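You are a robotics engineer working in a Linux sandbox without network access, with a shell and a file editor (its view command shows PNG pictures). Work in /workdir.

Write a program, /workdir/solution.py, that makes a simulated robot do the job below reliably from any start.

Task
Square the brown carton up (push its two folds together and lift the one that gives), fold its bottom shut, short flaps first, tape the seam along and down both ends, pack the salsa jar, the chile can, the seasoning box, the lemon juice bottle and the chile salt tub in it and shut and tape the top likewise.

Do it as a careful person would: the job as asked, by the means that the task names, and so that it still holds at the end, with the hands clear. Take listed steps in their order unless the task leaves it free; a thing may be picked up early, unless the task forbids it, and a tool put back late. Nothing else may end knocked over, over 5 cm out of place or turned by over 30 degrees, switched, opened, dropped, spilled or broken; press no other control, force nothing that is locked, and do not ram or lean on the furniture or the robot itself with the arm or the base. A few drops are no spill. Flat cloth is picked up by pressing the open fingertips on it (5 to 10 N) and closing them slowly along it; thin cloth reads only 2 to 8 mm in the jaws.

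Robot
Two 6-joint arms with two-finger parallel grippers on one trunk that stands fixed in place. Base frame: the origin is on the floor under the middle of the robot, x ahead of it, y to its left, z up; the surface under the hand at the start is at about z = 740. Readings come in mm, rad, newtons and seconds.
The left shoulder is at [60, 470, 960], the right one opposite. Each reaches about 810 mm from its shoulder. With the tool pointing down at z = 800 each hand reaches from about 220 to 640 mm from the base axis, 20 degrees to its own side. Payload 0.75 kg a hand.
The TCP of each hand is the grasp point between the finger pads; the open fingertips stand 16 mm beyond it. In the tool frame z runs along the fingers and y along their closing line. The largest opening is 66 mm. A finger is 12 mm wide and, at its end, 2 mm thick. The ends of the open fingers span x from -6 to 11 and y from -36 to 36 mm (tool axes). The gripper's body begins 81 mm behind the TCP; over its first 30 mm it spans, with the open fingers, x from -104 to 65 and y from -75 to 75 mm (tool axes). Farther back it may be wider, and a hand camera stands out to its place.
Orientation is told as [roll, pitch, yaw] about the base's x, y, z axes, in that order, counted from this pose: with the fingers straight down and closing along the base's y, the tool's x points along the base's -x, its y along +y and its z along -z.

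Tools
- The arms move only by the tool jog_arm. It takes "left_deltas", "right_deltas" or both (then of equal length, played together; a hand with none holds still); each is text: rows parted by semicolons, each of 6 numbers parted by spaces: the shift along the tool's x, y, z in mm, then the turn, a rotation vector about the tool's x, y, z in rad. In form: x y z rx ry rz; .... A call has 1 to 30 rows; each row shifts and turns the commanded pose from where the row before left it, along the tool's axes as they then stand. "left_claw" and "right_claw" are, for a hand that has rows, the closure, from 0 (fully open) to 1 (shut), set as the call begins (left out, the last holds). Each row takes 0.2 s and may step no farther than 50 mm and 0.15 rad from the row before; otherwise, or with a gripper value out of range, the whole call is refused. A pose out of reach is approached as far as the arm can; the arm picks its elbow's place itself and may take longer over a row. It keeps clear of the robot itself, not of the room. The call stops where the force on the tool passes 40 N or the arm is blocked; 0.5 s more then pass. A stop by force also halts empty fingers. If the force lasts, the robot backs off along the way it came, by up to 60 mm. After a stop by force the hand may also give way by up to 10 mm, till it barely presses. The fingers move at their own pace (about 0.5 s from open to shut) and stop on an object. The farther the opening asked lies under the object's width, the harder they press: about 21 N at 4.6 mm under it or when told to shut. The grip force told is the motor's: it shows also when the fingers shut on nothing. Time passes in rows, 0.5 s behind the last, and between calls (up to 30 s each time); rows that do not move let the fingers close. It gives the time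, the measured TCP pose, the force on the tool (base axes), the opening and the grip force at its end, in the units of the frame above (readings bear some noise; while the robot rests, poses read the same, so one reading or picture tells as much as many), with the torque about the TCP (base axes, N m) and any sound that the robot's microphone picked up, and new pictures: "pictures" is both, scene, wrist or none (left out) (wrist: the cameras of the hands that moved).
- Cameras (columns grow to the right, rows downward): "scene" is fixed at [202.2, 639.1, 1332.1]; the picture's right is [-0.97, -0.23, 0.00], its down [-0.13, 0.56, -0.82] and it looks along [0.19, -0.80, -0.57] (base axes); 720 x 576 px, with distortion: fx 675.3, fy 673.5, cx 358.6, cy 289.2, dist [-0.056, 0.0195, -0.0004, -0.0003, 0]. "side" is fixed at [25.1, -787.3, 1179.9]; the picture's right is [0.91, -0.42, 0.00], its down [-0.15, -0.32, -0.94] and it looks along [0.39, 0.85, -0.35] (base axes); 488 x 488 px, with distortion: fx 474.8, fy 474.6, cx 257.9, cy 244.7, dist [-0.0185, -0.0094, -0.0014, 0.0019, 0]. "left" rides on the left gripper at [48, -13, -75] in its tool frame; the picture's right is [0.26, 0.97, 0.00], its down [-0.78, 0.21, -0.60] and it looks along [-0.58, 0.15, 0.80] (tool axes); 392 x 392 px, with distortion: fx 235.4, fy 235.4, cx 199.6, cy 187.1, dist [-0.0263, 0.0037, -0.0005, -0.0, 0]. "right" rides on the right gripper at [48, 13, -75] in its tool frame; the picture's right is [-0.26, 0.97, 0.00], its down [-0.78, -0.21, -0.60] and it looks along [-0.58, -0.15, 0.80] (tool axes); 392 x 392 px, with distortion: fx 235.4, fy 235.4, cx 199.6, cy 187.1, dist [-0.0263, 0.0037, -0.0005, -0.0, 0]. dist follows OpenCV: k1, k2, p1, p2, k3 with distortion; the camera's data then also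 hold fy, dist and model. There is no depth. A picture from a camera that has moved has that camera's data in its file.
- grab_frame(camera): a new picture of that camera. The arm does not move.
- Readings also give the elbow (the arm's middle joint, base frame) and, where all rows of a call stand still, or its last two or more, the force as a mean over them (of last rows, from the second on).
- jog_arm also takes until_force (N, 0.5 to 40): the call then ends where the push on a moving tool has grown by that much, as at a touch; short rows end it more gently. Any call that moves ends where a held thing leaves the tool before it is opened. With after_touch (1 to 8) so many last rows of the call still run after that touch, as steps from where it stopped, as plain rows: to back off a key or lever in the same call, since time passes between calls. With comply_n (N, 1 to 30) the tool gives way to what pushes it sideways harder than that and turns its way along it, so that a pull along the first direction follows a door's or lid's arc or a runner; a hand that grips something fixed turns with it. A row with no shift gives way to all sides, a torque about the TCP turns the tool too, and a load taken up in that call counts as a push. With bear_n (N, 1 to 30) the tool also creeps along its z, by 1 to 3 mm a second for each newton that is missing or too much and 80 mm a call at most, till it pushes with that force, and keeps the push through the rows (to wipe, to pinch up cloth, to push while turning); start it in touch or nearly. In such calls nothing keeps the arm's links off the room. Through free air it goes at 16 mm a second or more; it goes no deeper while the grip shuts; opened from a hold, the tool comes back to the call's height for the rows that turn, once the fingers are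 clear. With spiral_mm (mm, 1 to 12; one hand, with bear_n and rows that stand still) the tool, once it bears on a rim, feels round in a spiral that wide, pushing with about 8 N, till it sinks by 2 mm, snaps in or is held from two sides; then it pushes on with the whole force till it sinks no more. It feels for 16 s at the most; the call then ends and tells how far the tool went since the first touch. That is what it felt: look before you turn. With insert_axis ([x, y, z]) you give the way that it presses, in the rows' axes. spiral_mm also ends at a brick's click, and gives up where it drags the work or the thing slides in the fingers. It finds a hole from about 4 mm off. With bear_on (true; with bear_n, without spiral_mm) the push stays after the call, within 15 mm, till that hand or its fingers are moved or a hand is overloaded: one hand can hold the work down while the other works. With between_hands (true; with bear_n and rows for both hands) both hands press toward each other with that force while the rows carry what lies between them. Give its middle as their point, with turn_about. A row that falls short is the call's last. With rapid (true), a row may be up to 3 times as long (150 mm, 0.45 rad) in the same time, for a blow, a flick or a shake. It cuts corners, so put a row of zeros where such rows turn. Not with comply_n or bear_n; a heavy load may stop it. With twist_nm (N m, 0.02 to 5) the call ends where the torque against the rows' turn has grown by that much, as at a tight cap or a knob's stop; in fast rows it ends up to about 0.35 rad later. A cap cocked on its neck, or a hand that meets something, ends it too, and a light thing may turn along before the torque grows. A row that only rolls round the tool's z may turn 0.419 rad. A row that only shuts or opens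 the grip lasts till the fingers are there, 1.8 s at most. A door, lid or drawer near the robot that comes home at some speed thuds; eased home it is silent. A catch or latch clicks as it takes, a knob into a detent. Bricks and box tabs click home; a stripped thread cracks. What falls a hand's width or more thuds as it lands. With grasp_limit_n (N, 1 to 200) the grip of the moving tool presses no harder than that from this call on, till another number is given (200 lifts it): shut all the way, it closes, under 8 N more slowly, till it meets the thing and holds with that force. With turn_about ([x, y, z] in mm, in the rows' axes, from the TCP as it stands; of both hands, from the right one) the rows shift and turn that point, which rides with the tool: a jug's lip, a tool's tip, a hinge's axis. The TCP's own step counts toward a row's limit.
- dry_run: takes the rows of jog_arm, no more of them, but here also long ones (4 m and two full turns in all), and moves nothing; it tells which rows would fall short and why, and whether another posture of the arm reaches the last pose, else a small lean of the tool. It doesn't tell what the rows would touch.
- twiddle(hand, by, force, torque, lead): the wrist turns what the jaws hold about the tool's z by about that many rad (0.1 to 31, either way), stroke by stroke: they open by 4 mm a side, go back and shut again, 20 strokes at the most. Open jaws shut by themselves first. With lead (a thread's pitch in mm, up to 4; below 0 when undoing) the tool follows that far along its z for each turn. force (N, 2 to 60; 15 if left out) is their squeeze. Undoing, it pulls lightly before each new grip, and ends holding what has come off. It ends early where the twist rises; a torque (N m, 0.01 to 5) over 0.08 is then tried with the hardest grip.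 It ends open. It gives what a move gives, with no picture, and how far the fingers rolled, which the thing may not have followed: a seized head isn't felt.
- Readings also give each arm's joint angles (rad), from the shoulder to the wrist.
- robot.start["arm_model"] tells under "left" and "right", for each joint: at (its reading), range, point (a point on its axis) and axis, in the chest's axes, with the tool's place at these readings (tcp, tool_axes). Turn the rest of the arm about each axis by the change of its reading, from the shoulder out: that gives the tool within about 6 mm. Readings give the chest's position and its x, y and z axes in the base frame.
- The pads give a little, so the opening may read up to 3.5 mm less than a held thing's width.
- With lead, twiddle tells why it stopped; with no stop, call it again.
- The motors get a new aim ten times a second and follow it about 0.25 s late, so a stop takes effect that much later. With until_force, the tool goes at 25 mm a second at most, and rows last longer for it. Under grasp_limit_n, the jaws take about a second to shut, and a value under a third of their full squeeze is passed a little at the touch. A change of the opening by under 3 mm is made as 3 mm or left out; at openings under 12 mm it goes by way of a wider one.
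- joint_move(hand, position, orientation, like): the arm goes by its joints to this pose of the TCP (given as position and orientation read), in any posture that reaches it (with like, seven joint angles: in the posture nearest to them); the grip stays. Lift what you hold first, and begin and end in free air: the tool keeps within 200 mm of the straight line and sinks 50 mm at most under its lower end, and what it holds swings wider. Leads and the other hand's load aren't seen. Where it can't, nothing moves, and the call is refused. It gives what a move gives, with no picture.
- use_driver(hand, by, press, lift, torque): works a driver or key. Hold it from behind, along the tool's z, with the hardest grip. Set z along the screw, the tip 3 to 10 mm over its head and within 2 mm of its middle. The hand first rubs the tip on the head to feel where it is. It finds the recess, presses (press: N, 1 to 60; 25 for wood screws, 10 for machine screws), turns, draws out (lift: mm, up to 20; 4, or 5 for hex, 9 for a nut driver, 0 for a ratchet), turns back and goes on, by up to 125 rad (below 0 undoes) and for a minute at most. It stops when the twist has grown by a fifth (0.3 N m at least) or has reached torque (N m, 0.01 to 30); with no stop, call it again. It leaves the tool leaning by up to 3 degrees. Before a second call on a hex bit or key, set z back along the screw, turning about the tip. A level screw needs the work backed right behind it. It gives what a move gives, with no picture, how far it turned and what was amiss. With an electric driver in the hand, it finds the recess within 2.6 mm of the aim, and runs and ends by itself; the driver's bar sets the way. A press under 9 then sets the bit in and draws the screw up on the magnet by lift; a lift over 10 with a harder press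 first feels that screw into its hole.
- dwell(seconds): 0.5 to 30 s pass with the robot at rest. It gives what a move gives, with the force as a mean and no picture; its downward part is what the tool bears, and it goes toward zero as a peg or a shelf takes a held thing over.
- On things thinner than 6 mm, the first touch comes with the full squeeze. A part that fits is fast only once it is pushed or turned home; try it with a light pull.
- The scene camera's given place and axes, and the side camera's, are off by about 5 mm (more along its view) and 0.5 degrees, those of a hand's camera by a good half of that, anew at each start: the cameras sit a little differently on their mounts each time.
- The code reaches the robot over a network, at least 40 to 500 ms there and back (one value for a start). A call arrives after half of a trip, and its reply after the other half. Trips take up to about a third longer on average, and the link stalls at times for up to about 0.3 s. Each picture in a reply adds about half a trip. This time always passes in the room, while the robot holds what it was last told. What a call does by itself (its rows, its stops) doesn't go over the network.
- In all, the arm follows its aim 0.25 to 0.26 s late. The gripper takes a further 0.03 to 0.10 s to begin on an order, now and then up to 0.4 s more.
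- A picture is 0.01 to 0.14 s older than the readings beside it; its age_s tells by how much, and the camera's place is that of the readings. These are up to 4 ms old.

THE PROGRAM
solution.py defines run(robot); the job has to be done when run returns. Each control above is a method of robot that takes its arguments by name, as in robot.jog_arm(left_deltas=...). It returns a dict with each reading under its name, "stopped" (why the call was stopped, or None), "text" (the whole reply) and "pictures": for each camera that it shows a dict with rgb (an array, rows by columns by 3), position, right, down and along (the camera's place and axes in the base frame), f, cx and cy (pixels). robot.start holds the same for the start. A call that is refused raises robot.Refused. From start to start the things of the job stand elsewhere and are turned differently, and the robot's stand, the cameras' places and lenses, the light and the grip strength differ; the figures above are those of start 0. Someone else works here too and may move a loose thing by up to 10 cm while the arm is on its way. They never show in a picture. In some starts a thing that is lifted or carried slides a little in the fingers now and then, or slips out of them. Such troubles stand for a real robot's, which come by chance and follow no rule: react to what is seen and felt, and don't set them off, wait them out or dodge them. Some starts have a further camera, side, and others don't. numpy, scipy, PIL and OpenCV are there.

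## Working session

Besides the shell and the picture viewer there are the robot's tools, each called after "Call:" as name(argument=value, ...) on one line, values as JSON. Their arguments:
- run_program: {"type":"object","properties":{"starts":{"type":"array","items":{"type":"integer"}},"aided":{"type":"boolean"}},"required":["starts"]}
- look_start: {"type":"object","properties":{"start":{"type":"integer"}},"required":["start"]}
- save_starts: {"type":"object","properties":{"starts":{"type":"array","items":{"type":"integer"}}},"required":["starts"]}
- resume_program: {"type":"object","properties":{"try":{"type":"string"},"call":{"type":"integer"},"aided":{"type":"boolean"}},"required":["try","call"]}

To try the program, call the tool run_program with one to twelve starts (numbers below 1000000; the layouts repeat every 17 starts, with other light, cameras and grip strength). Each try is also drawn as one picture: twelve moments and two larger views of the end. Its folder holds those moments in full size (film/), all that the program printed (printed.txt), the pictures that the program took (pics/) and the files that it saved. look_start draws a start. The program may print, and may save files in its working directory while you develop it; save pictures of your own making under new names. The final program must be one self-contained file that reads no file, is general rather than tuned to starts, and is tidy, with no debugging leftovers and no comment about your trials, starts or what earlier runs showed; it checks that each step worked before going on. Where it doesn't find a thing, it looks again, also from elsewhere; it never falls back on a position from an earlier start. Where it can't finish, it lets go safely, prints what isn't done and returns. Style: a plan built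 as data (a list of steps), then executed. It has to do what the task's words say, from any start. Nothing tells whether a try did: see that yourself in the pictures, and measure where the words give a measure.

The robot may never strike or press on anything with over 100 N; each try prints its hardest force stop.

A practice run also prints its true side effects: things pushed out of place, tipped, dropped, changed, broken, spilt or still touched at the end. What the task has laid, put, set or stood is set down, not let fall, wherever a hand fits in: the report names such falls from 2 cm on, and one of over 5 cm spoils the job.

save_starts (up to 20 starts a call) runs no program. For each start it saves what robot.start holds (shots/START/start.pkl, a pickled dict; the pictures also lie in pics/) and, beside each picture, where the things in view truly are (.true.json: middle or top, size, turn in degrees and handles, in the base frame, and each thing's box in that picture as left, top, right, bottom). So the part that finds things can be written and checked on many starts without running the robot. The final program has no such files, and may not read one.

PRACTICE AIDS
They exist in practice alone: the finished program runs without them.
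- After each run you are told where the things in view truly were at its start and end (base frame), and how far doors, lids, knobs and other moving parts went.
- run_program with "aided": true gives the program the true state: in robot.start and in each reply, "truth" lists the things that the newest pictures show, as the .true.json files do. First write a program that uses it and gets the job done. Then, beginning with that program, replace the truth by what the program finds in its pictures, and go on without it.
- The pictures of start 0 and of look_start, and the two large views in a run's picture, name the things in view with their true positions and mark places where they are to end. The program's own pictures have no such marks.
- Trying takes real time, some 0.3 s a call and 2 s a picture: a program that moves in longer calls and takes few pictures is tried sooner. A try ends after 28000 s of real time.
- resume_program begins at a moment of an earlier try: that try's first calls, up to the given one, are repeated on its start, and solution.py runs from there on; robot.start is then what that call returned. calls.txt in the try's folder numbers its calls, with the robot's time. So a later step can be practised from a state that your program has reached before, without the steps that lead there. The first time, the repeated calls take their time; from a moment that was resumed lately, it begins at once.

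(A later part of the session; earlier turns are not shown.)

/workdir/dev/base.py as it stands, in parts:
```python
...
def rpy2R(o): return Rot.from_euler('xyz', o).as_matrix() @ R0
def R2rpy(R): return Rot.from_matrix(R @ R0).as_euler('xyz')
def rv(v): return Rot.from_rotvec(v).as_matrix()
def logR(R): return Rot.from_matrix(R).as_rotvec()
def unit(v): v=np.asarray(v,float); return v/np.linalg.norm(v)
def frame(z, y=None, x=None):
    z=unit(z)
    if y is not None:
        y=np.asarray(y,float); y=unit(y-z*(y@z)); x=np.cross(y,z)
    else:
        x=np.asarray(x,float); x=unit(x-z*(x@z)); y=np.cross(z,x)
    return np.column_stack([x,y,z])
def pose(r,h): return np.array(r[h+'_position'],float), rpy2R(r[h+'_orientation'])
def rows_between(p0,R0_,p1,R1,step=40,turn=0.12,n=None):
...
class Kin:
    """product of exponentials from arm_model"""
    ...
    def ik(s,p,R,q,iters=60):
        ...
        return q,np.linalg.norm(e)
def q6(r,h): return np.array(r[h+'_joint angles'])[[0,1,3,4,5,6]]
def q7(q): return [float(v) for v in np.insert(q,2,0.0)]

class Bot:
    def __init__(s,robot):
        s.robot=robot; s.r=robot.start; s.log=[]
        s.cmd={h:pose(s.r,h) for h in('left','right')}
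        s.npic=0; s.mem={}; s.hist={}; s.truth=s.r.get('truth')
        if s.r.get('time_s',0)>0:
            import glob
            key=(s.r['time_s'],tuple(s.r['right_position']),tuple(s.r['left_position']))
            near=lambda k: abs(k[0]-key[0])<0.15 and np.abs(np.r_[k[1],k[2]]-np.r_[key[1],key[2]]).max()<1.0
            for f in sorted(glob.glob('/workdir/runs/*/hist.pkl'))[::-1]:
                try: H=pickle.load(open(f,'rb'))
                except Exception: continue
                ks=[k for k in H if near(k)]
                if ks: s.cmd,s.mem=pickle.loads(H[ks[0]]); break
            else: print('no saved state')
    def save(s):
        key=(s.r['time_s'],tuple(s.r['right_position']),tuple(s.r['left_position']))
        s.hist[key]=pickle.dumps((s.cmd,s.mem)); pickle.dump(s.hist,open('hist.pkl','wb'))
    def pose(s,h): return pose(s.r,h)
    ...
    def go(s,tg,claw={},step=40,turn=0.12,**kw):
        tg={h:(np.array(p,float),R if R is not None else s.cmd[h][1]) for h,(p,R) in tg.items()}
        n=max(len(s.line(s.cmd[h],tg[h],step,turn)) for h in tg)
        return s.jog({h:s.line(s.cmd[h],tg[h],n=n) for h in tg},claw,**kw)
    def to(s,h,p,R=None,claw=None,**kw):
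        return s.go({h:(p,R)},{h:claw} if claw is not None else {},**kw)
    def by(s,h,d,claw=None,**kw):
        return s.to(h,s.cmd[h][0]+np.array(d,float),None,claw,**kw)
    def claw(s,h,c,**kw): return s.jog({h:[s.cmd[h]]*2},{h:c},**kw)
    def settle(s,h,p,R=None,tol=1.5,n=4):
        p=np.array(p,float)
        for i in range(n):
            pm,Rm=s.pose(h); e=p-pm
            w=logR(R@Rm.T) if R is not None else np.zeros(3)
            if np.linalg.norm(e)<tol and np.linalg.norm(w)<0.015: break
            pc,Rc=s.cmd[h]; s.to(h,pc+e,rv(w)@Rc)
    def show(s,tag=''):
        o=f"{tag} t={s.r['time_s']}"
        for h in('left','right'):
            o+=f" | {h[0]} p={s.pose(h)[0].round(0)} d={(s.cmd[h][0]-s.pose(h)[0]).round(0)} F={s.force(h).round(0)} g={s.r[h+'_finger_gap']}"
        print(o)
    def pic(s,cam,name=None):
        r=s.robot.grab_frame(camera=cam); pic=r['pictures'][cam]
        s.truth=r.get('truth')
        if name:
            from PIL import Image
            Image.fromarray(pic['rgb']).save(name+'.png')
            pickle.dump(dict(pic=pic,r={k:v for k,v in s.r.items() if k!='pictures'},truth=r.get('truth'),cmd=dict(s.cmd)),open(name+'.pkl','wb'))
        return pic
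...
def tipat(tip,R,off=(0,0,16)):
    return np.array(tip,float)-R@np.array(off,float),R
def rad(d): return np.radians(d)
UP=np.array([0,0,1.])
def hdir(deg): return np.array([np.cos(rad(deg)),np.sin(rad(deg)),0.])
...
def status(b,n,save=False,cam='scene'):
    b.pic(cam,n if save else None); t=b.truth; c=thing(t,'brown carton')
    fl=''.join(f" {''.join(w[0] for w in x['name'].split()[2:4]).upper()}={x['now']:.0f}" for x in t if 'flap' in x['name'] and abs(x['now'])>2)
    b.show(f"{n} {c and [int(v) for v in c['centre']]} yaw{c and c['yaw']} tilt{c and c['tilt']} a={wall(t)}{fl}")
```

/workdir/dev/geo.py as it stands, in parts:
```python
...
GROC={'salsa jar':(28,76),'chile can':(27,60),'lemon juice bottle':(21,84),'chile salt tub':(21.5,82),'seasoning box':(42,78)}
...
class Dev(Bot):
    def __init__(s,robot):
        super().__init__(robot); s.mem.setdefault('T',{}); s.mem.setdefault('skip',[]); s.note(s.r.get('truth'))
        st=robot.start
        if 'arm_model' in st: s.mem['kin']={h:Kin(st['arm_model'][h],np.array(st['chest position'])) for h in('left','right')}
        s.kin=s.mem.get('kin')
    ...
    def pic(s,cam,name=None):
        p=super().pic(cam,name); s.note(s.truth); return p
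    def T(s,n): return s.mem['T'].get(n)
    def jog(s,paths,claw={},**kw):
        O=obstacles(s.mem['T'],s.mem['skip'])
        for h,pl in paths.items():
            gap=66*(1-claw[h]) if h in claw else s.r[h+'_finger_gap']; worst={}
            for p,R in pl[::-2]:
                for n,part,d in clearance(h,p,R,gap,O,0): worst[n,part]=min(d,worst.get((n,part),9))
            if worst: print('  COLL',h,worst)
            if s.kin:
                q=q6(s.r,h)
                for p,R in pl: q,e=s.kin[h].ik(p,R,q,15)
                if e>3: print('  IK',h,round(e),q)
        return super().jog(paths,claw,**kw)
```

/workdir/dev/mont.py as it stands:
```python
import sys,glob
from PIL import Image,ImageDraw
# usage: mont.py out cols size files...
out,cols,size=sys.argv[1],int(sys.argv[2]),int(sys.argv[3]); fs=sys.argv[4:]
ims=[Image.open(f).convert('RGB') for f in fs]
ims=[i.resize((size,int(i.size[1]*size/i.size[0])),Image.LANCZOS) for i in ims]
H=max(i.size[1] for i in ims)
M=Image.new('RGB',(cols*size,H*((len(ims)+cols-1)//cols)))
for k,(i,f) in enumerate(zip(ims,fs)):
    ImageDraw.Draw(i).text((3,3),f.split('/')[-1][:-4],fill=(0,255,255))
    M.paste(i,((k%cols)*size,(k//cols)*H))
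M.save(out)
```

```bash
cd /workdir; cat > solution.py <<'E'
import sys; sys.path.insert(0,'/workdir/dev')
from geo import *
def run(robot):
    b=Dev(robot)
    st=lambda n,s=False: status(b,n,s)
    st('s'); c=b.T('brown carton'); C=np.array(c['centre']); C[2]=740; u=hdir(c['yaw']); v=np.cross(UP,u)
    S=C+35*u-104*v
    lean=50
    RL=frame(u*np.sin(rad(lean))-UP*np.cos(rad(lean)),x=-v)
    low=np.array([0,33*np.sign(-RL[2,1]),16.])
    D=frame(-UP,x=u)
    at=lambda du,z: tipat(S+du*u+z*UP,RL,low)
    P=C+185*u-15*v
    b.go({'left':at(-35,60),'right':tipat(P+60*UP,D)},{'left':0,'right':0})
    b.go({'left':at(-35,4),'right':tipat(P+2*UP,D)},step=10); st('a',True)
    def tip(): p,R=b.pose('left'); d=p+R@low-S; return np.array([d@u,d@v,d[2]]).round(1)
    print(tip())
    for k,du in enumerate((-15,0,12,25,40)):
        b.to('left',*at(du,3),step=4); st(f'b{k}',True); print(tip())
    b.pic('left','L'); b.pic('side','S')
E
```

```text
(no output)
```

Call:
resume_program(try="017_start7", call=20, aided=true)

```text
start 7: the program ran to its end; ended at 50 s after 16 calls; force stops 0; side effects: kit carton back is still touched; picture: runs/028_start7/film.png
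truly, at the start (base frame, mm): brown carton middle [315.0, 75.0, 742.0], turned -90.0 degrees; salsa jar middle [417.0, 287.0, 778.0], turned 28.0 degrees; brown carton inside top [268.0, 75.0, 813.0], turned -90.0 degrees; chile can middle [499.0, 32.0, 770.0], turned 83.0 degrees; seasoning box middle [526.0, 219.0, 779.0], turned 67.0 degrees; lemon juice bottle middle [474.0, -83.0, 782.0], turned -48.0 degrees; chile salt tub middle [490.0, -160.0, 781.0], turned -90.0 degrees; brown carton back wall middle [315.0, -65.0, 751.0], turned to 178.0 degrees (shut 90.0, open 0.0); brown carton back top flap middle [404.0, -65.0, 751.0], turned to 0.0 degrees (shut 90.0, open 0.0); brown carton back bottom flap middle [226.0, -65.0, 751.0], turned to 0.0 degrees (shut 90.0, open 0.0); red tape gun middle [356.0, -283.0, 769.0], turned 5.0 degrees; brown carton front top flap middle [404.0, 75.0, 742.0], turned to 0.0 degrees (shut 90.0, open 0.0); brown carton left wall middle [315.0, 110.0, 748.0], turned to 2.0 degrees (shut 90.0, open 0.0); brown carton left top flap middle [400.0, 110.0, 748.0], turned to 0.0 degrees (shut 90.0, open 0.0); brown carton front bottom flap middle [226.0, 75.0, 742.0], turned to 0.0 degrees (shut 90.0, open 0.0); brown carton left bottom flap middle [230.0, 110.0, 748.0], turned to 0.0 degrees (shut 90.0, open 0.0)
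truly, at the end (base frame, mm): brown carton middle [305.0, 91.0, 745.0], turned -89.0 degrees; salsa jar middle [510.0, 338.0, 778.0], turned 28.0 degrees; brown carton inside top [258.0, 88.0, 817.0], turned -89.0 degrees; chile can middle [499.0, 32.0, 770.0], turned 83.0 degrees; seasoning box middle [526.0, 219.0, 779.0], turned 67.0 degrees; lemon juice bottle middle [474.0, -83.0, 782.0], turned -48.0 degrees; chile salt tub middle [490.0, -160.0, 781.0], turned -90.0 degrees; brown carton back wall middle [307.0, -49.0, 749.0], turned to 178.0 degrees (shut 90.0, open 0.0); brown carton back bottom flap middle [218.0, -50.0, 749.0], turned to 0.0 degrees (shut 90.0, open 0.0); brown carton front bottom flap middle [216.0, 90.0, 745.0], turned to 0.0 degrees (shut 90.0, open 0.0); brown carton back top flap middle [396.0, -48.0, 749.0], turned to 0.0 degrees (shut 90.0, open 0.0); brown carton left bottom flap middle [220.0, 125.0, 753.0], turned to 0.0 degrees (shut 90.0, open 0.0); brown carton left wall middle [305.0, 126.0, 753.0], turned to 2.0 degrees (shut 90.0, open 0.0); red tape gun middle [356.0, -283.0, 769.0], turned 5.0 degrees; brown carton front top flap middle [394.0, 92.0, 745.0], turned to 0.0 degrees (shut 90.0, open 0.0); brown carton left top flap middle [389.0, 127.0, 753.0], turned to 0.0 degrees (shut 90.0, open 0.0)
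truly, parts that move: brown carton back wall turns from 90 (shut) to 0 (open) degrees: 178 at the start, 178 to 178 on the way, 178 at the end; brown carton back top flap turns from 90 (shut) to 0 (open) degrees: 0 at the start, 0 to 0 on the way, 0 at the end; brown carton back bottom flap turns from 90 (shut) to 0 (open) degrees: 0 at the start, 0 to 0 on the way, 0 at the end; brown carton front top flap turns from 90 (shut) to 0 (open) degrees: 0 at the start, 0 to 0 on the way, 0 at the end; brown carton left wall turns from 90 (shut) to 0 (open) degrees: 2 at the start, 2 to 2 on the way, 2 at the end; brown carton left top flap turns from 90 (shut) to 0 (open) degrees: 0 at the start, 0 to 0 on the way, 0 at the end; brown carton front bottom flap turns from 90 (shut) to 0 (open) degrees: 0 at the start, 0 to 0 on the way, 0 at the end; brown carton left bottom flap turns from 90 (shut) to 0 (open) degrees: 0 at the start, 0 to 0 on the way, 0 at the end
s [305, 91, 742] yaw-89.0 tilt0 a=2.0 t=28.8 | l p=[301.  96. 824.] d=[ 1. -2. 13.] F=[ 1. -1. -6.] g=65.9 | r p=[343. -75. 975.] d=[-0. -0. -0.] F=[0. 0. 0.] g=65.9
  COLL left {('platform', 'cam'): -9, ('platform', 'body'): -1}
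a [305, 91, 745] yaw-89.0 tilt2 a=2.0 t=35.1 | l p=[206.  82. 793.] d=[ -5.  -1. -14.] F=[1. 1. 6.] g=65.9 | r p=[295. -91. 766.] d=[-2. -3. -8.] F=[-0. -1.  8.] g=65.9
[-36.7   5.4  17.8]
  COLL left {('platform', 'cam'): -10, ('platform', 'body'): -1}
b0 [305, 91, 745] yaw-89.0 tilt2 a=2.0 t=38.0 | l p=[206.  65. 792.] d=[ -5.  -5. -13.] F=[-2.  6.  4.] g=65.9 | r p=[295. -91. 766.] d=[-2. -3. -8.] F=[-1. -2. 10.] g=65.9
[-20.1   4.9  16.2]
  COLL left {('platform', 'cam'): -10, ('platform', 'body'): 0}
b1 [305, 91, 745] yaw-89.0 tilt2 a=2.0 t=40.5 | l p=[205.  53. 791.] d=[ -4.  -8. -13.] F=[-2.  6.  5.] g=65.9 | r p=[295. -91. 766.] d=[-2. -3. -8.] F=[ 0. -1. 10.] g=65.9
[-8.1  4.1 15.8]
  COLL left {('platform', 'cam'): -10, ('platform', 'body'): 0}
b2 [305, 91, 745] yaw-89.0 tilt2 a=2.0 t=43.1 | l p=[207.  41. 791.] d=[ -5.  -8. -13.] F=[-2.  7.  5.] g=65.9 | r p=[295. -91. 766.] d=[-2. -3. -8.] F=[-1. -3. 10.] g=65.9
[ 3.4  5.5 15.7]
  COLL left {('platform', 'cam'): -10}
b3 [305, 91, 745] yaw-89.0 tilt2 a=2.0 t=45.7 | l p=[208.  27. 790.] d=[ -5.  -7. -12.] F=[-3.  7.  5.] g=65.9 | r p=[295. -91. 766.] d=[-2. -3. -8.] F=[-1. -2.  9.] g=65.9
[17.5  5.6 15. ]
  COLL left {('platform', 'cam'): -10}
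b4 [305, 91, 745] yaw-89.0 tilt2 a=2.0 t=48.2 | l p=[207.  12. 791.] d=[ -5.  -7. -12.] F=[-4.  7.  5.] g=65.9 | r p=[295. -91. 766.] d=[-2. -3. -8.] F=[-1. -2. 10.] g=65.9
[32.4  5.1 15.2]
```

```bash
cd /workdir; r=runs/028_start7; python3 dev/mont.py pics/m.png 2 640 $r/b1.png $r/b4.png $r/L.png $r/S.png
```

```text
(no output)
```

View /workdir/pics/m.png

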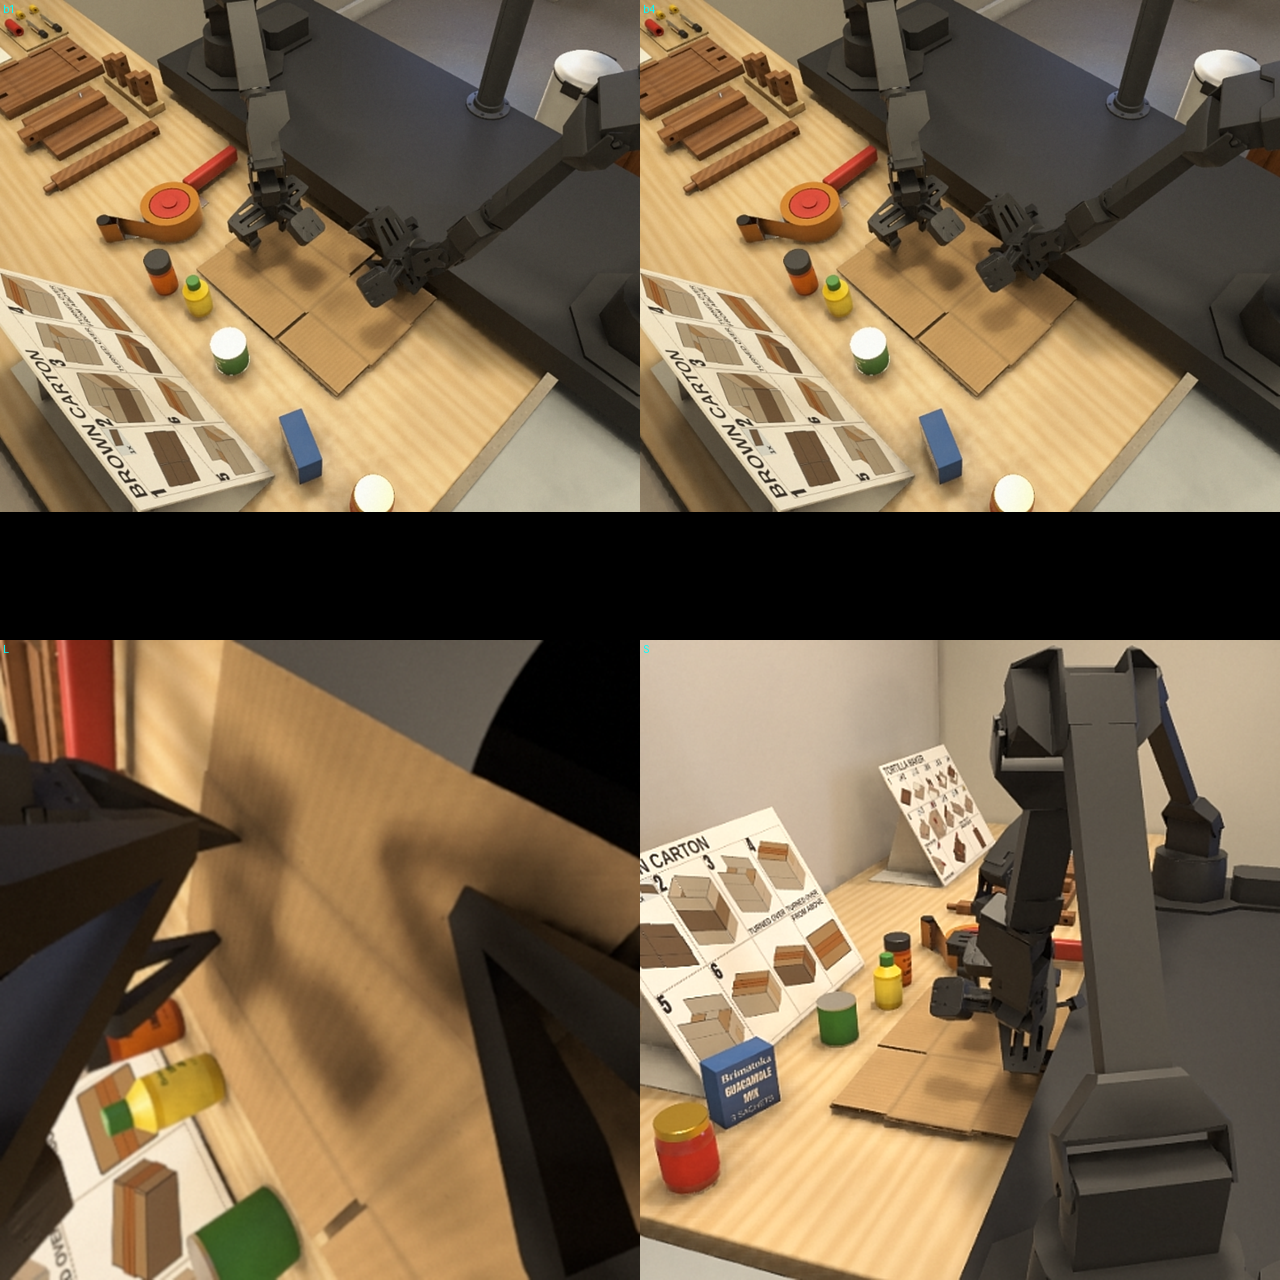

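```bash
cd /workdir
cat > solution.py <<'E'
import sys; sys.path.insert(0,'/workdir/dev')
from geo import *
def run(robot):
    b=Dev(robot)
    st=lambda n,s=False: status(b,n,s)
    st('s'); c=b.T('brown carton'); C=np.array(c['centre']); C[2]=740; u=hdir(c['yaw']); v=np.cross(UP,u)
    S=C+35*u+100*v
    lean=50
    RL=frame(u*np.sin(rad(lean))-UP*np.cos(rad(lean)),x=v)
    low=np.array([0,33*np.sign(-RL[2,1]),16.])
    D=frame(-UP,x=u)
    at=lambda du,z: tipat(S+du*u+z*UP,RL,low)
    P=C+262*u+25*v
    b.to('left',(330,150,930),frame(-UP,x=-u))
    b.go({'left':at(-35,60),'right':tipat(P+60*UP,D)},{'left':0,'right':0})
    b.go({'left':at(-35,4),'right':tipat(P-3*UP,D)},step=10); b.by('right',-12*u,step=5); st('a',True)
    def tip(): p,R=b.pose('left'); d=p+R@low-S; return np.array([d@u,d@v,d[2]]).round(1)
    print(tip())
    for k,du in enumerate((-15,0,12,25,40)):
        b.to('left',*at(du,2),step=4); st(f'b{k}',True); print(tip())
    b.pic('left','L'); b.pic('side','S')
E
```

```text
(no output)
```

Call:
resume_program(try="017_start7", call=20, aided=true)

```text
start 7: the program ran to its end; ended at 54 s after 18 calls; force stops 0; side effects: none; picture: runs/029_start7/film.png
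truly, at the start (base frame, mm): brown carton middle [315.0, 75.0, 742.0], turned -90.0 degrees; salsa jar middle [417.0, 287.0, 778.0], turned 28.0 degrees; brown carton inside top [268.0, 75.0, 813.0], turned -90.0 degrees; chile can middle [499.0, 32.0, 770.0], turned 83.0 degrees; seasoning box middle [526.0, 219.0, 779.0], turned 67.0 degrees; lemon juice bottle middle [474.0, -83.0, 782.0], turned -48.0 degrees; chile salt tub middle [490.0, -160.0, 781.0], turned -90.0 degrees; brown carton back wall middle [315.0, -65.0, 751.0], turned to 178.0 degrees (shut 90.0, open 0.0); brown carton back top flap middle [404.0, -65.0, 751.0], turned to 0.0 degrees (shut 90.0, open 0.0); brown carton back bottom flap middle [226.0, -65.0, 751.0], turned to 0.0 degrees (shut 90.0, open 0.0); red tape gun middle [356.0, -283.0, 769.0], turned 5.0 degrees; brown carton front top flap middle [404.0, 75.0, 742.0], turned to 0.0 degrees (shut 90.0, open 0.0); brown carton left wall middle [315.0, 110.0, 748.0], turned to 2.0 degrees (shut 90.0, open 0.0); brown carton left top flap middle [400.0, 110.0, 748.0], turned to 0.0 degrees (shut 90.0, open 0.0); brown carton front bottom flap middle [226.0, 75.0, 742.0], turned to 0.0 degrees (shut 90.0, open 0.0); brown carton left bottom flap middle [230.0, 110.0, 748.0], turned to 0.0 degrees (shut 90.0, open 0.0)
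truly, at the end (base frame, mm): brown carton middle [305.0, 91.0, 742.0], turned -89.0 degrees; salsa jar middle [510.0, 338.0, 778.0], turned 28.0 degrees; brown carton inside top [258.0, 90.0, 813.0], turned -89.0 degrees; chile can middle [499.0, 32.0, 770.0], turned 83.0 degrees; seasoning box middle [526.0, 219.0, 779.0], turned 67.0 degrees; lemon juice bottle middle [474.0, -83.0, 782.0], turned -48.0 degrees; chile salt tub middle [490.0, -160.0, 781.0], turned -90.0 degrees; brown carton right wall middle [307.0, -84.0, 744.0], turned to 2.0 degrees (shut 90.0, open 0.0); brown carton right top flap middle [392.0, -83.0, 744.0], turned to -0.0 degrees (shut 90.0, open 0.0); brown carton front top flap middle [394.0, 92.0, 742.0], turned to 0.0 degrees (shut 90.0, open 0.0); brown carton back top flap middle [396.0, -48.0, 751.0], turned to 0.0 degrees (shut 90.0, open 0.0); brown carton back wall middle [307.0, -49.0, 751.0], turned to 178.0 degrees (shut 90.0, open 0.0); brown carton left top flap middle [389.0, 127.0, 748.0], turned to 0.0 degrees (shut 90.0, open 0.0); red tape gun middle [356.0, -283.0, 769.0], turned 5.0 degrees; brown carton right bottom flap middle [222.0, -85.0, 744.0], turned to -0.0 degrees (shut 90.0, open 0.0); brown carton left wall middle [305.0, 126.0, 748.0], turned to 2.0 degrees (shut 90.0, open 0.0)
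truly, parts that move: brown carton back wall turns from 90 (shut) to 0 (open) degrees: 178 at the start, 178 to 178 on the way, 178 at the end; brown carton back top flap turns from 90 (shut) to 0 (open) degrees: 0 at the start, 0 to 0 on the way, 0 at the end; brown carton back bottom flap turns from 90 (shut) to 0 (open) degrees: 0 at the start, 0 to 0 on the way, 0 at the end; brown carton front top flap turns from 90 (shut) to 0 (open) degrees: 0 at the start, 0 to 0 on the way, 0 at the end; brown carton left wall turns from 90 (shut) to 0 (open) degrees: 2 at the start, 2 to 2 on the way, 2 at the end; brown carton left top flap turns from 90 (shut) to 0 (open) degrees: 0 at the start, 0 to 0 on the way, 0 at the end; brown carton front bottom flap turns from 90 (shut) to 0 (open) degrees: 0 at the start, 0 to 0 on the way, 0 at the end; brown carton left bottom flap turns from 90 (shut) to 0 (open) degrees: 0 at the start, 0 to 0 on the way, 0 at the end
s [305, 91, 742] yaw-89.0 tilt0 a=2.0 t=28.8 | l p=[301.  96. 824.] d=[ 1. -2. 13.] F=[ 1. -1. -6.] g=65.9 | r p=[343. -75. 975.] d=[-0. -0. -0.] F=[0. 0. 0.] g=65.9
  IK left 117 [ 0.6   0.56  1.83  1.39  0.69 -3.05]
  IK left 157 [ 0.6   0.7   1.82  1.54  0.67 -3.05]
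a [305, 91, 742] yaw-89.0 tilt0 a=2.0 t=39.2 | l p=[389.  96. 853.] d=[ 16. -13. -73.] F=[-2.  2.  3.] g=65.9 | r p=[ 337. -147.  823.] d=[ -3. -11. -70.] F=[-7. -8.  1.] g=65.9
[-51.6 -23.7  79.2]
  IK left 148 [ 0.64  0.73  1.76  1.54  0.65 -3.05]
b0 [305, 91, 742] yaw-89.0 tilt0 a=2.0 t=42.0 | l p=[394.  79. 846.] d=[ 11. -15. -68.] F=[-7.  6.  2.] g=65.9 | r p=[ 338. -146.  822.] d=[ -3. -12. -70.] F=[-6. -7.  1.] g=65.9
[-34.2 -19.2  72.2]
  IK left 140 [ 0.66  0.75  1.72  1.52  0.64 -3.05]
b1 [305, 91, 742] yaw-89.0 tilt0 a=2.0 t=44.5 | l p=[399.  65. 843.] d=[  7. -16. -65.] F=[-8.  7.  2.] g=65.9 | r p=[ 338. -146.  823.] d=[ -3. -12. -70.] F=[-5. -5.  2.] g=65.9
[-19.9 -14.7  69.3]
  IK left 133 [ 0.69  0.76  1.68  1.51  0.62 -3.05]
b2 [305, 91, 742] yaw-89.0 tilt0 a=2.0 t=47.0 | l p=[402.  54. 841.] d=[  4. -17. -64.] F=[-7.  7.  2.] g=65.9 | r p=[ 338. -146.  823.] d=[ -4. -13. -70.] F=[-4. -6.  1.] g=65.9
[ -8.8 -11.4  67.8]
  IK left 124 [ 0.71  0.78  1.64  1.49  0.61 -3.05]
b3 [305, 91, 742] yaw-89.0 tilt0 a=2.0 t=49.5 | l p=[407.  42. 838.] d=[ -1. -18. -61.] F=[-7.  7.  3.] g=65.9 | r p=[ 338. -146.  823.] d=[ -4. -13. -70.] F=[-3. -4.  1.] g=65.9
[ 2.9 -7.  65.1]
  IK left 114 [ 0.73  0.8   1.59  1.47  0.6  -3.05]
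b4 [305, 91, 742] yaw-89.0 tilt0 a=2.0 t=51.9 | l p=[411.  28. 837.] d=[ -4. -19. -59.] F=[-8.  8.  4.] g=65.9 | r p=[ 338. -146.  823.] d=[ -4. -13. -70.] F=[-3. -4.  1.] g=65.9
[17.4 -3.3 63.3]
```

```bash
cd /workdir; cat >> dev/geo.py <<'E'
    def iks(s,h,p,R):
        K=s.kin[h]; out=[]; q0=q6(s.r,h)
        for f in (0,1.4,-1.4):
            for w in (1.2,0.4,-0.6):
                for ro in (-2.2,0,2.2):
                    q,e=K.ik(np.array(p,float),R,[q0[0],0.5,1.4,f,w,ro],40)
                    if e<1 and not any(abs(q-o).max()<0.05 for o in out): out.append(q)
        return out
    def follow(s,h,pl,q=None):
        q=q6(s.r,h) if q is None else q; worst=0
        for p,R in pl: q,e=s.kin[h].ik(p,R,q,15); worst=max(worst,e)
        return q,worst
    def route(s,h,p,R,step=45,turn=0.14):
        """straight line; rolls the long way round if the short way hits a limit"""
        p0,Ra=s.cmd[h]; p=np.array(p,float)
        ax=np.cross(Ra[:,2],R[:,2]); ang=np.arctan2(np.linalg.norm(ax),Ra[:,2]@R[:,2]); sw=unit(ax)*ang if ang>1e-6 else np.zeros(3)
        ro=logR((rv(sw)@Ra).T@R)[2]; best=None
        for r in (ro,ro-np.sign(ro)*2*np.pi):
            n=max(1,int(np.ceil(max(np.linalg.norm(p-p0)/step,np.hypot(ang,r)/turn))))
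            pl=[(p0+(p-p0)*k/n,rv(sw*k/n)@Ra@rv([0,0,r*k/n])) for k in range(1,n+1)]
            e=s.follow(h,pl)[1]
            if e<2: return pl
            if best is None or e<best[0]: best=(e,pl)
        return best[1]
    def fly(s,tg,claw={},**kw):
        return s.jog({h:s.route(h,*t) for h,t in tg.items()},claw,**kw)
    def hop(s,h,p,R,q=None):
        if q is None: q=min(s.iks(h,p,R),key=lambda q:abs(q-q6(s.r,h)).sum())
        s.r=s.robot.joint_move(hand=h,position=[float(x) for x in p],orientation=[float(x) for x in R2rpy(R)],like=q7(q))
        s.cmd[h]=(np.array(p,float),R); s.save()
E
python3 - <<'E'
import re
s=open('/workdir/dev/geo.py').read()
s=s.replace("""                q=q6(s.r,h)
                for p,R in pl: q,e=s.kin[h].ik(p,R,q,15)
                if e>3: print('  IK',h,round(e),q)""","""                q,e=s.follow(h,pl)
                if e>3:
                    print('  IK',h,round(e),q)
                    if not getattr(s.robot,'fake',0): raise SystemError('ik')""")
open('/workdir/dev/geo.py','w').write(s)
s=open('/workdir/dev/base.py').read()
s=s.replace("s.hist[key]=pickle.dumps((s.cmd,s.mem)); pickle.dump(s.hist,open('hist.pkl','wb'))",
"""if getattr(s.robot,'fake',0): return
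        s.hist[key]=pickle.dumps((s.cmd,s.mem)); pickle.dump(s.hist,open('hist.pkl','wb'))
        s.log.append({k:v for k,v in s.r.items() if k not in('pictures','text')}); pickle.dump(s.log,open('replies.pkl','wb'))""")
s=s.replace("        if name:\n            from PIL","        if name and not getattr(s.robot,'fake',0):\n            from PIL")
open('/workdir/dev/base.py','w').write(s)
E
cat > dev/fake.py <<'E'
"""kinematic stand-in: python3 dev/fake.py START  |  python3 dev/fake.py RUN TIME"""
import sys,glob; sys.path.insert(0,'/workdir/dev'); sys.path.insert(0,'/workdir')
from geo import *
class Refused(Exception): pass
class Fake:
    fake=1; Refused=Refused
    def __init__(s,a):
        if len(a)==1:
            s.start=pickle.load(open(f'/workdir/shots/{a[0]}/start.pkl','rb'))
            T={}
            for f in glob.glob(f'/workdir/shots/{a[0]}/pics/*.true.json'): T.update({t['name']:t for t in json.load(open(f))['things']})
            s.truth=s.start['truth']=list(T.values()); st=s.start
        else:
            d=glob.glob(f'/workdir/runs/{a[0]}_*')[0]; L=pickle.load(open(d+'/replies.pkl','rb'))
            s.start=min(L,key=lambda r:abs(r['time_s']-float(a[1]))); st=pickle.load(open(f"/workdir/shots/{int(d.split('start')[1])%17}/start.pkl",'rb'))
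            H=pickle.load(open(d+'/hist.pkl','rb')); ks=sorted(H); k=[k for k in ks if k[0]>=s.start['time_s']-0.01]
            s.truth=list(pickle.loads(H[k[min(1,len(k)-1)]])[1]['T'].values()); s.cmd0=pickle.loads(H[k[0]])[0]
        s.K={h:Kin(st['arm_model'][h],np.array(st['chest position'])) for h in('left','right')}
        s.r={k:v for k,v in s.start.items() if k!='pictures'}; s.cmd=getattr(s,'cmd0',None) or {h:pose(s.r,h) for h in s.K}
    def put(s,h,q):
        p,R=s.cmd[h]; s.r[h+'_position']=list(p); s.r[h+'_orientation']=list(R2rpy(R)); s.r[h+'_joint angles']=q7(q); s.r['stopped']=None; s.r['text']=''
    def jog_arm(s,**k):
        for h in s.K:
            if h+'_deltas' in k:
                p,R=s.cmd[h]; q=q6(s.r,h)
                for row in k[h+'_deltas'].split(';'):
                    v=np.array(row.split(),float); p=p+R@v[:3]; R=R@rv(v[3:]); q,e=s.K[h].ik(p,R,q,15)
                    assert np.linalg.norm(v[:3])<=50.01 and np.linalg.norm(v[3:])<=0.1501,v
                s.cmd[h]=(p,R); s.put(h,q)
                if h+'_claw' in k: s.r[h+'_finger_gap']=66*(1-k[h+'_claw'])
        return dict(s.r)
    def joint_move(s,hand,position,orientation,like):
        s.cmd[hand]=(np.array(position),rpy2R(orientation)); s.put(hand,np.array(like)[[0,1,3,4,5,6]]); return dict(s.r)
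    def dwell(s,seconds): return dict(s.r)
    def grab_frame(s,camera): return dict(s.r,truth=s.truth,pictures={camera:{}})
import solution, base, builtins
base.Bot.show=lambda s,tag='': print(tag.split()[0] if tag else '',end=' ')
solution.run(Fake(sys.argv[1:]))
E
cat > solution.py <<'E'
import sys; sys.path.insert(0,'/workdir/dev')
from geo import *
SH={'left':np.array([60,470,0.]),'right':np.array([60,-470,0.])}
def run(robot):
    b=Dev(robot)
    st=lambda n,s=False: status(b,n,s)
    st('s'); b.pic('side')
    def park(h,name,spot,lean):
        t=b.T(name); c=np.array(t['centre']); top=t['foot_top_z'][1]; b.mem['skip']=[name]
        def R(at):
            d=unit((at-SH[h])*[1,1,0]); 
            if name=='seasoning box' and at is c: d=hdir(t['yaw']); d*=np.sign(d@(at-SH[h]))
            return frame(d*np.sin(rad(lean))-UP*np.cos(rad(lean)),x=-d)
        g=np.r_[c[:2],top-(18 if 'lemon' not in name else 36)]; Rg=R(c)
        b.fly({h:(np.r_[g[:2],900],Rg)},{h:0}); b.to(h,g+50*UP); b.settle(h,g+50*UP,Rg,tol=2,n=2)
        b.by(h,(0,0,-50),step=15); b.claw(h,1); z0=b.pose(h)[0][2]; b.show('grip')
        b.by(h,(0,0,115)); s=np.array([*spot,0.])
        b.fly({h:(np.r_[spot,z0+120],R(s))}); b.by(h,(0,0,-30),step=6); b.show('set'); b.claw(h,0); b.by(h,(0,0,60))
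        b.pic('scene'); print(name,b.T(name)['centre'],b.T(name)['tilt'])
    park('left','salsa jar',(110,240),0)
    park('left','seasoning box',(60,130),0)
    park('left','chile can',(125,60),25)
    b.fly({'left':((330,280,980),frame(-UP,x=(-1,0,0)))})
    park('right','chile salt tub',(110,-240),15)
    park('right','lemon juice bottle',(110,-130),20)
    b.fly({'right':((330,-280,980),frame(-UP,x=(-1,0,0)))})
    b.mem['skip']=list(GROC); st('e',True); b.by('left',(0,0,1))
E
python3 dev/fake.py 7 2>&1 | cut -c1-200
```

```text
s grip set salsa jar [417.0, 287.0, 778.0] 0
grip set seasoning box [526.0, 219.0, 779.0] 0
grip set chile can [499.0, 32.0, 770.0] 0
grip set chile salt tub [490.0, -160.0, 781.0] 0
  COLL right {('chile salt tub', 'finger'): -7}
grip set lemon juice bottle [474.0, -83.0, 782.0] 0
e 
```

Call:
run_program(starts=[7], aided=true)

```text
start 7: the program ran to its end; ended at 100 s after 63 calls; force stops 0; side effects: kit salsa is still touched; kit mix is still touched; kit juice is still touched; kit salt is still touched; picture: runs/030_start7/film.png
truly, at the start (base frame, mm): brown carton middle [315.0, 75.0, 742.0], turned -90.0 degrees; salsa jar middle [417.0, 287.0, 778.0], turned 28.0 degrees; brown carton inside top [268.0, 75.0, 813.0], turned -90.0 degrees; chile can middle [499.0, 32.0, 770.0], turned 83.0 degrees; seasoning box middle [526.0, 219.0, 779.0], turned 67.0 degrees; lemon juice bottle middle [474.0, -83.0, 782.0], turned -48.0 degrees; chile salt tub middle [490.0, -160.0, 781.0], turned -90.0 degrees; brown carton back wall middle [315.0, -65.0, 751.0], turned to 178.0 degrees (shut 90.0, open 0.0); brown carton back top flap middle [404.0, -65.0, 751.0], turned to 0.0 degrees (shut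 90.0, open 0.0); brown carton back bottom flap middle [226.0, -65.0, 751.0], turned to 0.0 degrees (shut 90.0, open 0.0); red tape gun middle [356.0, -283.0, 769.0], turned 5.0 degrees; brown carton front top flap middle [404.0, 75.0, 742.0], turned to 0.0 degrees (shut 90.0, open 0.0); brown carton left wall middle [315.0, 110.0, 748.0], turned to 2.0 degrees (shut 90.0, open 0.0); brown carton left top flap middle [400.0, 110.0, 748.0], turned to 0.0 degrees (shut 90.0, open 0.0); brown carton front bottom flap middle [226.0, 75.0, 742.0], turned to 0.0 degrees (shut 90.0, open 0.0); brown carton left bottom flap middle [230.0, 110.0, 748.0], turned to 0.0 degrees (shut 90.0, open 0.0)
truly, at the end (base frame, mm): brown carton middle [315.0, 75.0, 742.0], turned -90.0 degrees; salsa jar middle [110.0, 242.0, 871.0], turned -22.0 degrees; brown carton inside top [268.0, 75.0, 813.0], turned -90.0 degrees; chile can middle [501.0, 132.0, 770.0], turned 81.0 degrees; seasoning box middle [59.0, 133.0, 872.0], turned 91.0 degrees; lemon juice bottle middle [124.0, -137.0, 875.0], turned -9.0 degrees; chile salt tub middle [126.0, -250.0, 874.0], turned -49.0 degrees; red tape gun middle [356.0, -283.0, 769.0], turned 5.0 degrees; brown carton left wall middle [315.0, 110.0, 748.0], turned to 2.0 degrees (shut 90.0, open 0.0); brown carton left top flap middle [400.0, 110.0, 748.0], turned to 0.0 degrees (shut 90.0, open 0.0); brown carton right wall middle [315.0, -100.0, 744.0], turned to 2.0 degrees (shut 90.0, open 0.0); brown carton left bottom flap middle [230.0, 110.0, 748.0], turned to 0.0 degrees (shut 90.0, open 0.0); brown carton right top flap middle [400.0, -100.0, 744.0], turned to -0.0 degrees (shut 90.0, open 0.0); brown carton back wall middle [315.0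, -65.0, 751.0], turned to 178.0 degrees (shut 90.0, open 0.0); press lever middle [399.0, -513.0, 751.0], turned -90.0 degrees; brown carton front top flap middle [404.0, 75.0, 742.0], turned to 0.0 degrees (shut 90.0, open 0.0)
truly, parts that move: brown carton back wall turns from 90 (shut) to 0 (open) degrees: 178 at the start, 178 to 178 on the way, 178 at the end; brown carton back top flap turns from 90 (shut) to 0 (open) degrees: 0 at the start, 0 to 0 on the way, 0 at the end; brown carton back bottom flap turns from 90 (shut) to 0 (open) degrees: 0 at the start, 0 to 0 on the way, 0 at the end; brown carton front top flap turns from 90 (shut) to 0 (open) degrees: 0 at the start, 0 to 0 on the way, 0 at the end; brown carton left wall turns from 90 (shut) to 0 (open) degrees: 2 at the start, 2 to 2 on the way, 2 at the end; brown carton left top flap turns from 90 (shut) to 0 (open) degrees: 0 at the start, 0 to 0 on the way, 0 at the end; brown carton front bottom flap turns from 90 (shut) to 0 (open) degrees: 0 at the start, 0 to 0 on the way, 0 at the end; brown carton left bottom flap turns from 90 (shut) to 0 (open) degrees: 0 at the start, 0 to 0 on the way, 0 at the end
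s [315, 75, 742] yaw-90.0 tilt0 a=2.0 t=0.0 | l p=[ 338.  246. 1069.] d=[0. 0. 0.] F=[ 1. -1.  1.] g=65.9 | r p=[343. -75. 975.] d=[0. 0. 0.] F=[1. 1. 1.] g=65.9
grip t=9.4 | l p=[418. 285. 799.] d=[-2.  4. -6.] F=[ 2. -1.  6.] g=55.4 | r p=[343. -75. 975.] d=[-0. -0.  0.] F=[1. 1. 1.] g=65.9
set t=15.2 | l p=[112. 239. 892.] d=[-2.  1. -3.] F=[1. 0. 6.] g=55.4 | r p=[343. -75. 975.] d=[-0. -0.  0.] F=[0. 2. 0.] g=65.9
salsa jar [110.0, 242.0, 871.0] 0
grip t=28.7 | l p=[530. 218. 801.] d=[-1.  4. -6.] F=[ 5. -3.  7.] g=32.5 | r p=[343. -75. 975.] d=[-0. -0. -0.] F=[1. 0. 0.] g=65.9
set t=35.2 | l p=[ 61. 128. 895.] d=[-1.  2. -4.] F=[-0. -0.  6.] g=32.5 | r p=[343. -75. 975.] d=[-0. -0. -0.] F=[ 0.  0. -1.] g=65.9
seasoning box [59.0, 133.0, 872.0] 0
grip t=47.6 | l p=[498.  31. 781.] d=[-2.  2. -4.] F=[ 2. -1.  4.] g=0.0 | r p=[343. -75. 976.] d=[ 0. -0. -0.] F=[-3. -3. -2.] g=65.9
set t=53.7 | l p=[128.  58. 876.] d=[-3.  2. -4.] F=[-0. -1.  4.] g=0.0 | r p=[343. -75. 976.] d=[ 0. -0. -0.] F=[-2. -2. -1.] g=65.9
chile can [501.0, 132.0, 770.0] 0
grip t=67.8 | l p=[326. 278. 981.] d=[ 4.  2. -1.] F=[-5.  3. -1.] g=65.7 | r p=[ 490. -158.  804.] d=[-2. -4. -7.] F=[1. 1. 6.] g=41.0
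set t=73.9 | l p=[326. 278. 981.] d=[ 4.  2. -1.] F=[-4.  2. -1.] g=65.7 | r p=[ 113. -240.  896.] d=[-3.  0. -3.] F=[0. 0. 5.] g=41.0
chile salt tub [126.0, -250.0, 874.0] 0
grip t=85.8 | l p=[327. 278. 981.] d=[ 3.  2. -1.] F=[-2.  1. -0.] g=65.7 | r p=[473. -84. 786.] d=[-3. -0. -7.] F=[-4. -4.  4.] g=39.8
set t=91.9 | l p=[327. 278. 981.] d=[ 3.  2. -1.] F=[-1.  1.  0.] g=65.7 | r p=[ 114. -130.  880.] d=[-4.  0. -4.] F=[0. 1. 4.] g=39.8
lemon juice bottle [124.0, -137.0, 875.0] 0
e [315, 75, 742] yaw-90.0 tilt0 a=2.0 t=98.4 | l p=[327. 278. 981.] d=[ 3.  2. -1.] F=[-1.  2.  0.] g=65.7 | r p=[ 325. -281.  978.] d=[5. 1. 2.] F=[-7. -6. -3.] g=65.7
```

```bash
cd /workdir
cat > solution.py <<'E'
import sys; sys.path.insert(0,'/workdir/dev')
from geo import *
SH={'left':np.array([60,470,0.]),'right':np.array([60,-470,0.])}
def run(robot):
    b=Dev(robot)
    st=lambda n,s=False: status(b,n,s)
    st('s')
    def park(h,name,spot,lean):
        t=b.T(name); c=np.array(t['centre']); top=t['foot_top_z'][1]
        def R(at):
            d=unit((at-SH[h])*[1,1,0]); 
            return frame(d*np.sin(rad(lean))-UP*np.cos(rad(lean)),x=-d)
        g=np.r_[c[:2],top-18]; Rg=R(c)
        b.fly({h:(np.r_[g[:2],900],Rg)},{h:0}); b.to(h,g+50*UP); b.settle(h,g+50*UP,Rg,tol=2,n=2)
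        b.by(h,(0,0,-50),step=15); b.claw(h,1); z0=b.pose(h)[0][2]; b.show('grip')
        b.by(h,(0,0,195)); s=np.array([*spot,0.])
        b.fly({h:(np.r_[spot,z0+195],R(s))}); b.by(h,(0,0,-105),step=12); b.show('set'); b.claw(h,0); b.by(h,(0,0,100))
    park('left','chile can',(120,20),10)
    b.fly({'left':((330,200,980),frame(-UP,x=(-1,0,0)))})
    st('s'); c=b.T('brown carton'); C=np.array(c['centre']); C[2]=740; u=hdir(c['yaw']); v=np.cross(UP,u)
    S=C+35*u+100*v
    lean=50
    RL=frame(u*np.sin(rad(lean))-UP*np.cos(rad(lean)),x=-v)
    low=np.array([0,33*np.sign(-RL[2,1]),16.])
    D=frame(-UP,x=u)
    at=lambda du,z: tipat(S+du*u+z*UP,RL,low)
    P=C+262*u+25*v
    b.fly({'left':at(-35,60),'right':tipat(P+60*UP,D)},{'left':0,'right':0})
    b.go({'left':at(-35,2),'right':tipat(P-3*UP,D)},step=10); b.by('right',-12*u,step=5); st('a',True)
    def tip(): p,R=b.pose('left'); d=p+R@low-S; return np.array([d@u,d@v,d[2]]).round(1)
    print(tip())
    for k,du in enumerate((-15,0,12,25,40)):
        b.to('left',*at(du,0),step=4); st(f'b{k}',True); print(tip())
    b.pic('left','L'); b.pic('side','S')
E
python3 dev/fake.py 030 100 2>&1 | cut -c1-200; tail -3 runs/030_start7/calls.txt
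```

```text
Traceback (most recent call last):
  File "/workdir/dev/fake.py", line 38, in <module>
    solution.run(Fake(sys.argv[1:]))
                 ~~~~^^^^^^^^^^^^^^
  File "/workdir/dev/fake.py", line 14, in __init__
    d=glob.glob(f'/workdir/runs/{a[0]}_*')[0]; L=pickle.load(open(d+'/replies.pkl','rb'))
                                                             ~~~~^^^^^^^^^^^^^^^^^^^^^^^
FileNotFoundError: [Errno 2] No such file or directory: '/workdir/runs/030_start7/replies.pkl'
61 98.4 s jog_arm
62 98.8 s grab_frame
63 100.1 s jog_arm
```

```bash
cd /workdir; ls runs/030_start7; grep -n "replies" dev/base.py; sed -n '/def save/,/def pose/p' dev/base.py
```

```text
calls.txt
film
film.png
pics
printed.txt
solution.py
79:        s.log.append({k:v for k,v in s.r.items() if k not in('pictures','text')}); pickle.dump(s.log,open('replies.pkl','wb'))
    def save(s):
        key=(s.r['time_s'],tuple(s.r['right_position']),tuple(s.r['left_position']))
        if getattr(s.robot,'fake',0): return
        s.hist[key]=pickle.dumps((s.cmd,s.mem)); pickle.dump(s.hist,open('hist.pkl','wb'))
        s.log.append({k:v for k,v in s.r.items() if k not in('pictures','text')}); pickle.dump(s.log,open('replies.pkl','wb'))
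    def pose(s,h): return pose(s.r,h)
```

```bash
cd /workdir; sed -i "s/getattr(s.robot,'fake',0)/(type(s.robot).__name__=='Fake')/g" dev/base.py dev/geo.py
cat > dev/prep.py <<'E'
from geo import *
SH={'left':np.array([60,470,0.]),'right':np.array([60,-470,0.])}
DOWN=frame(-UP,x=(-1,0,0))
def park(b,h,name,spot,lean):
    b.mem['skip']=list(GROC)
    for k in range(2):
        t=b.T(name); c=np.array(t['centre']); top=t['foot_top_z'][1]
        def R(at):
            d=unit((at-SH[h])*[1,1,0]); 
            if name=='seasoning box' and at is c: d=hdir(t['yaw']); d*=np.sign(d@(at-SH[h]))
            return frame(d*np.sin(rad(lean))-UP*np.cos(rad(lean)),x=-d)
        g=np.r_[c[:2],top-(18 if 'lemon' not in name else 36)]; Rg=R(c)
        b.fly({h:(np.r_[g[:2],880],Rg)},{h:0}); b.to(h,g+50*UP); b.settle(h,g+50*UP,Rg,tol=2,n=1)
        b.pic(h)
        if np.linalg.norm(b.T(name)['centre']-c)<3: break
    b.by(h,(0,0,-50),step=15); b.claw(h,1); z0=b.pose(h)[0][2]
    b.by(h,(0,0,195)); s=np.array([*spot,0.])
    b.fly({h:(np.r_[spot,z0+195],R(s))}); b.by(h,(0,0,-105),step=12); b.claw(h,0); b.by(h,(0,0,80))
def clear7(b):
    b.pic('scene'); b.pic('side')
    park(b,'left','salsa jar',(60,240),0)
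    park(b,'left','seasoning box',(20,140),0)
    park(b,'left','chile can',(90,60),20)
    b.fly({'left':((330,280,980),DOWN)})
    park(b,'right','chile salt tub',(50,-220),15)
    park(b,'right','lemon juice bottle',(60,-110),20)
    b.fly({'right':((330,-200,980),DOWN)})
def carton(b):
    c=b.T('brown carton'); C=np.array(c['centre']); C[2]=740; u=hdir(c['yaw']); return C,u,np.cross(UP,u)
E
cat > solution.py <<'E'
import sys; sys.path.insert(0,'/workdir/dev')
from prep import *
def run(robot):
    b=Dev(robot)
    st=lambda n,s=False: status(b,n,s)
    clear7(b)
    st('s'); C,u,v=carton(b)
    S=C+35*u+100*v
    lean=50
    RL=frame(u*np.sin(rad(lean))-UP*np.cos(rad(lean)),x=-v)
    low=np.array([0,33*np.sign(-RL[2,1]),16.])
    D=frame(-UP,x=u)
    at=lambda du,z: tipat(S+du*u+z*UP,RL,low)
    P=C+262*u+25*v
    b.fly({'left':at(-35,60),'right':tipat(P+60*UP,D)},{'left':0,'right':0})
    b.go({'left':at(-35,2),'right':tipat(P-3*UP,D)},step=10); b.by('right',-12*u,step=5); st('a',True)
    def tip(): p,R=b.pose('left'); d=p+R@low-S; return np.array([d@u,d@v,d[2]]).round(1)
    print(tip())
    for k,du in enumerate((-15,0,12,25,40)):
        b.to('left',*at(du,0),step=4); st(f'b{k}',True); print(tip())
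    b.pic('left','L'); b.pic('side','S')
E
python3 dev/fake.py 7 2>&1 | cut -c1-200
```

```text
s a [-34.8  -0.    2. ]
b0 [-14.8  -0.    0. ]
b1 [ 0.2 -0.   0. ]
b2 [12.2 -0.   0. ]
b3 [25.2 -0.1  0. ]
b4 [40.2 -0.1  0. ]
```

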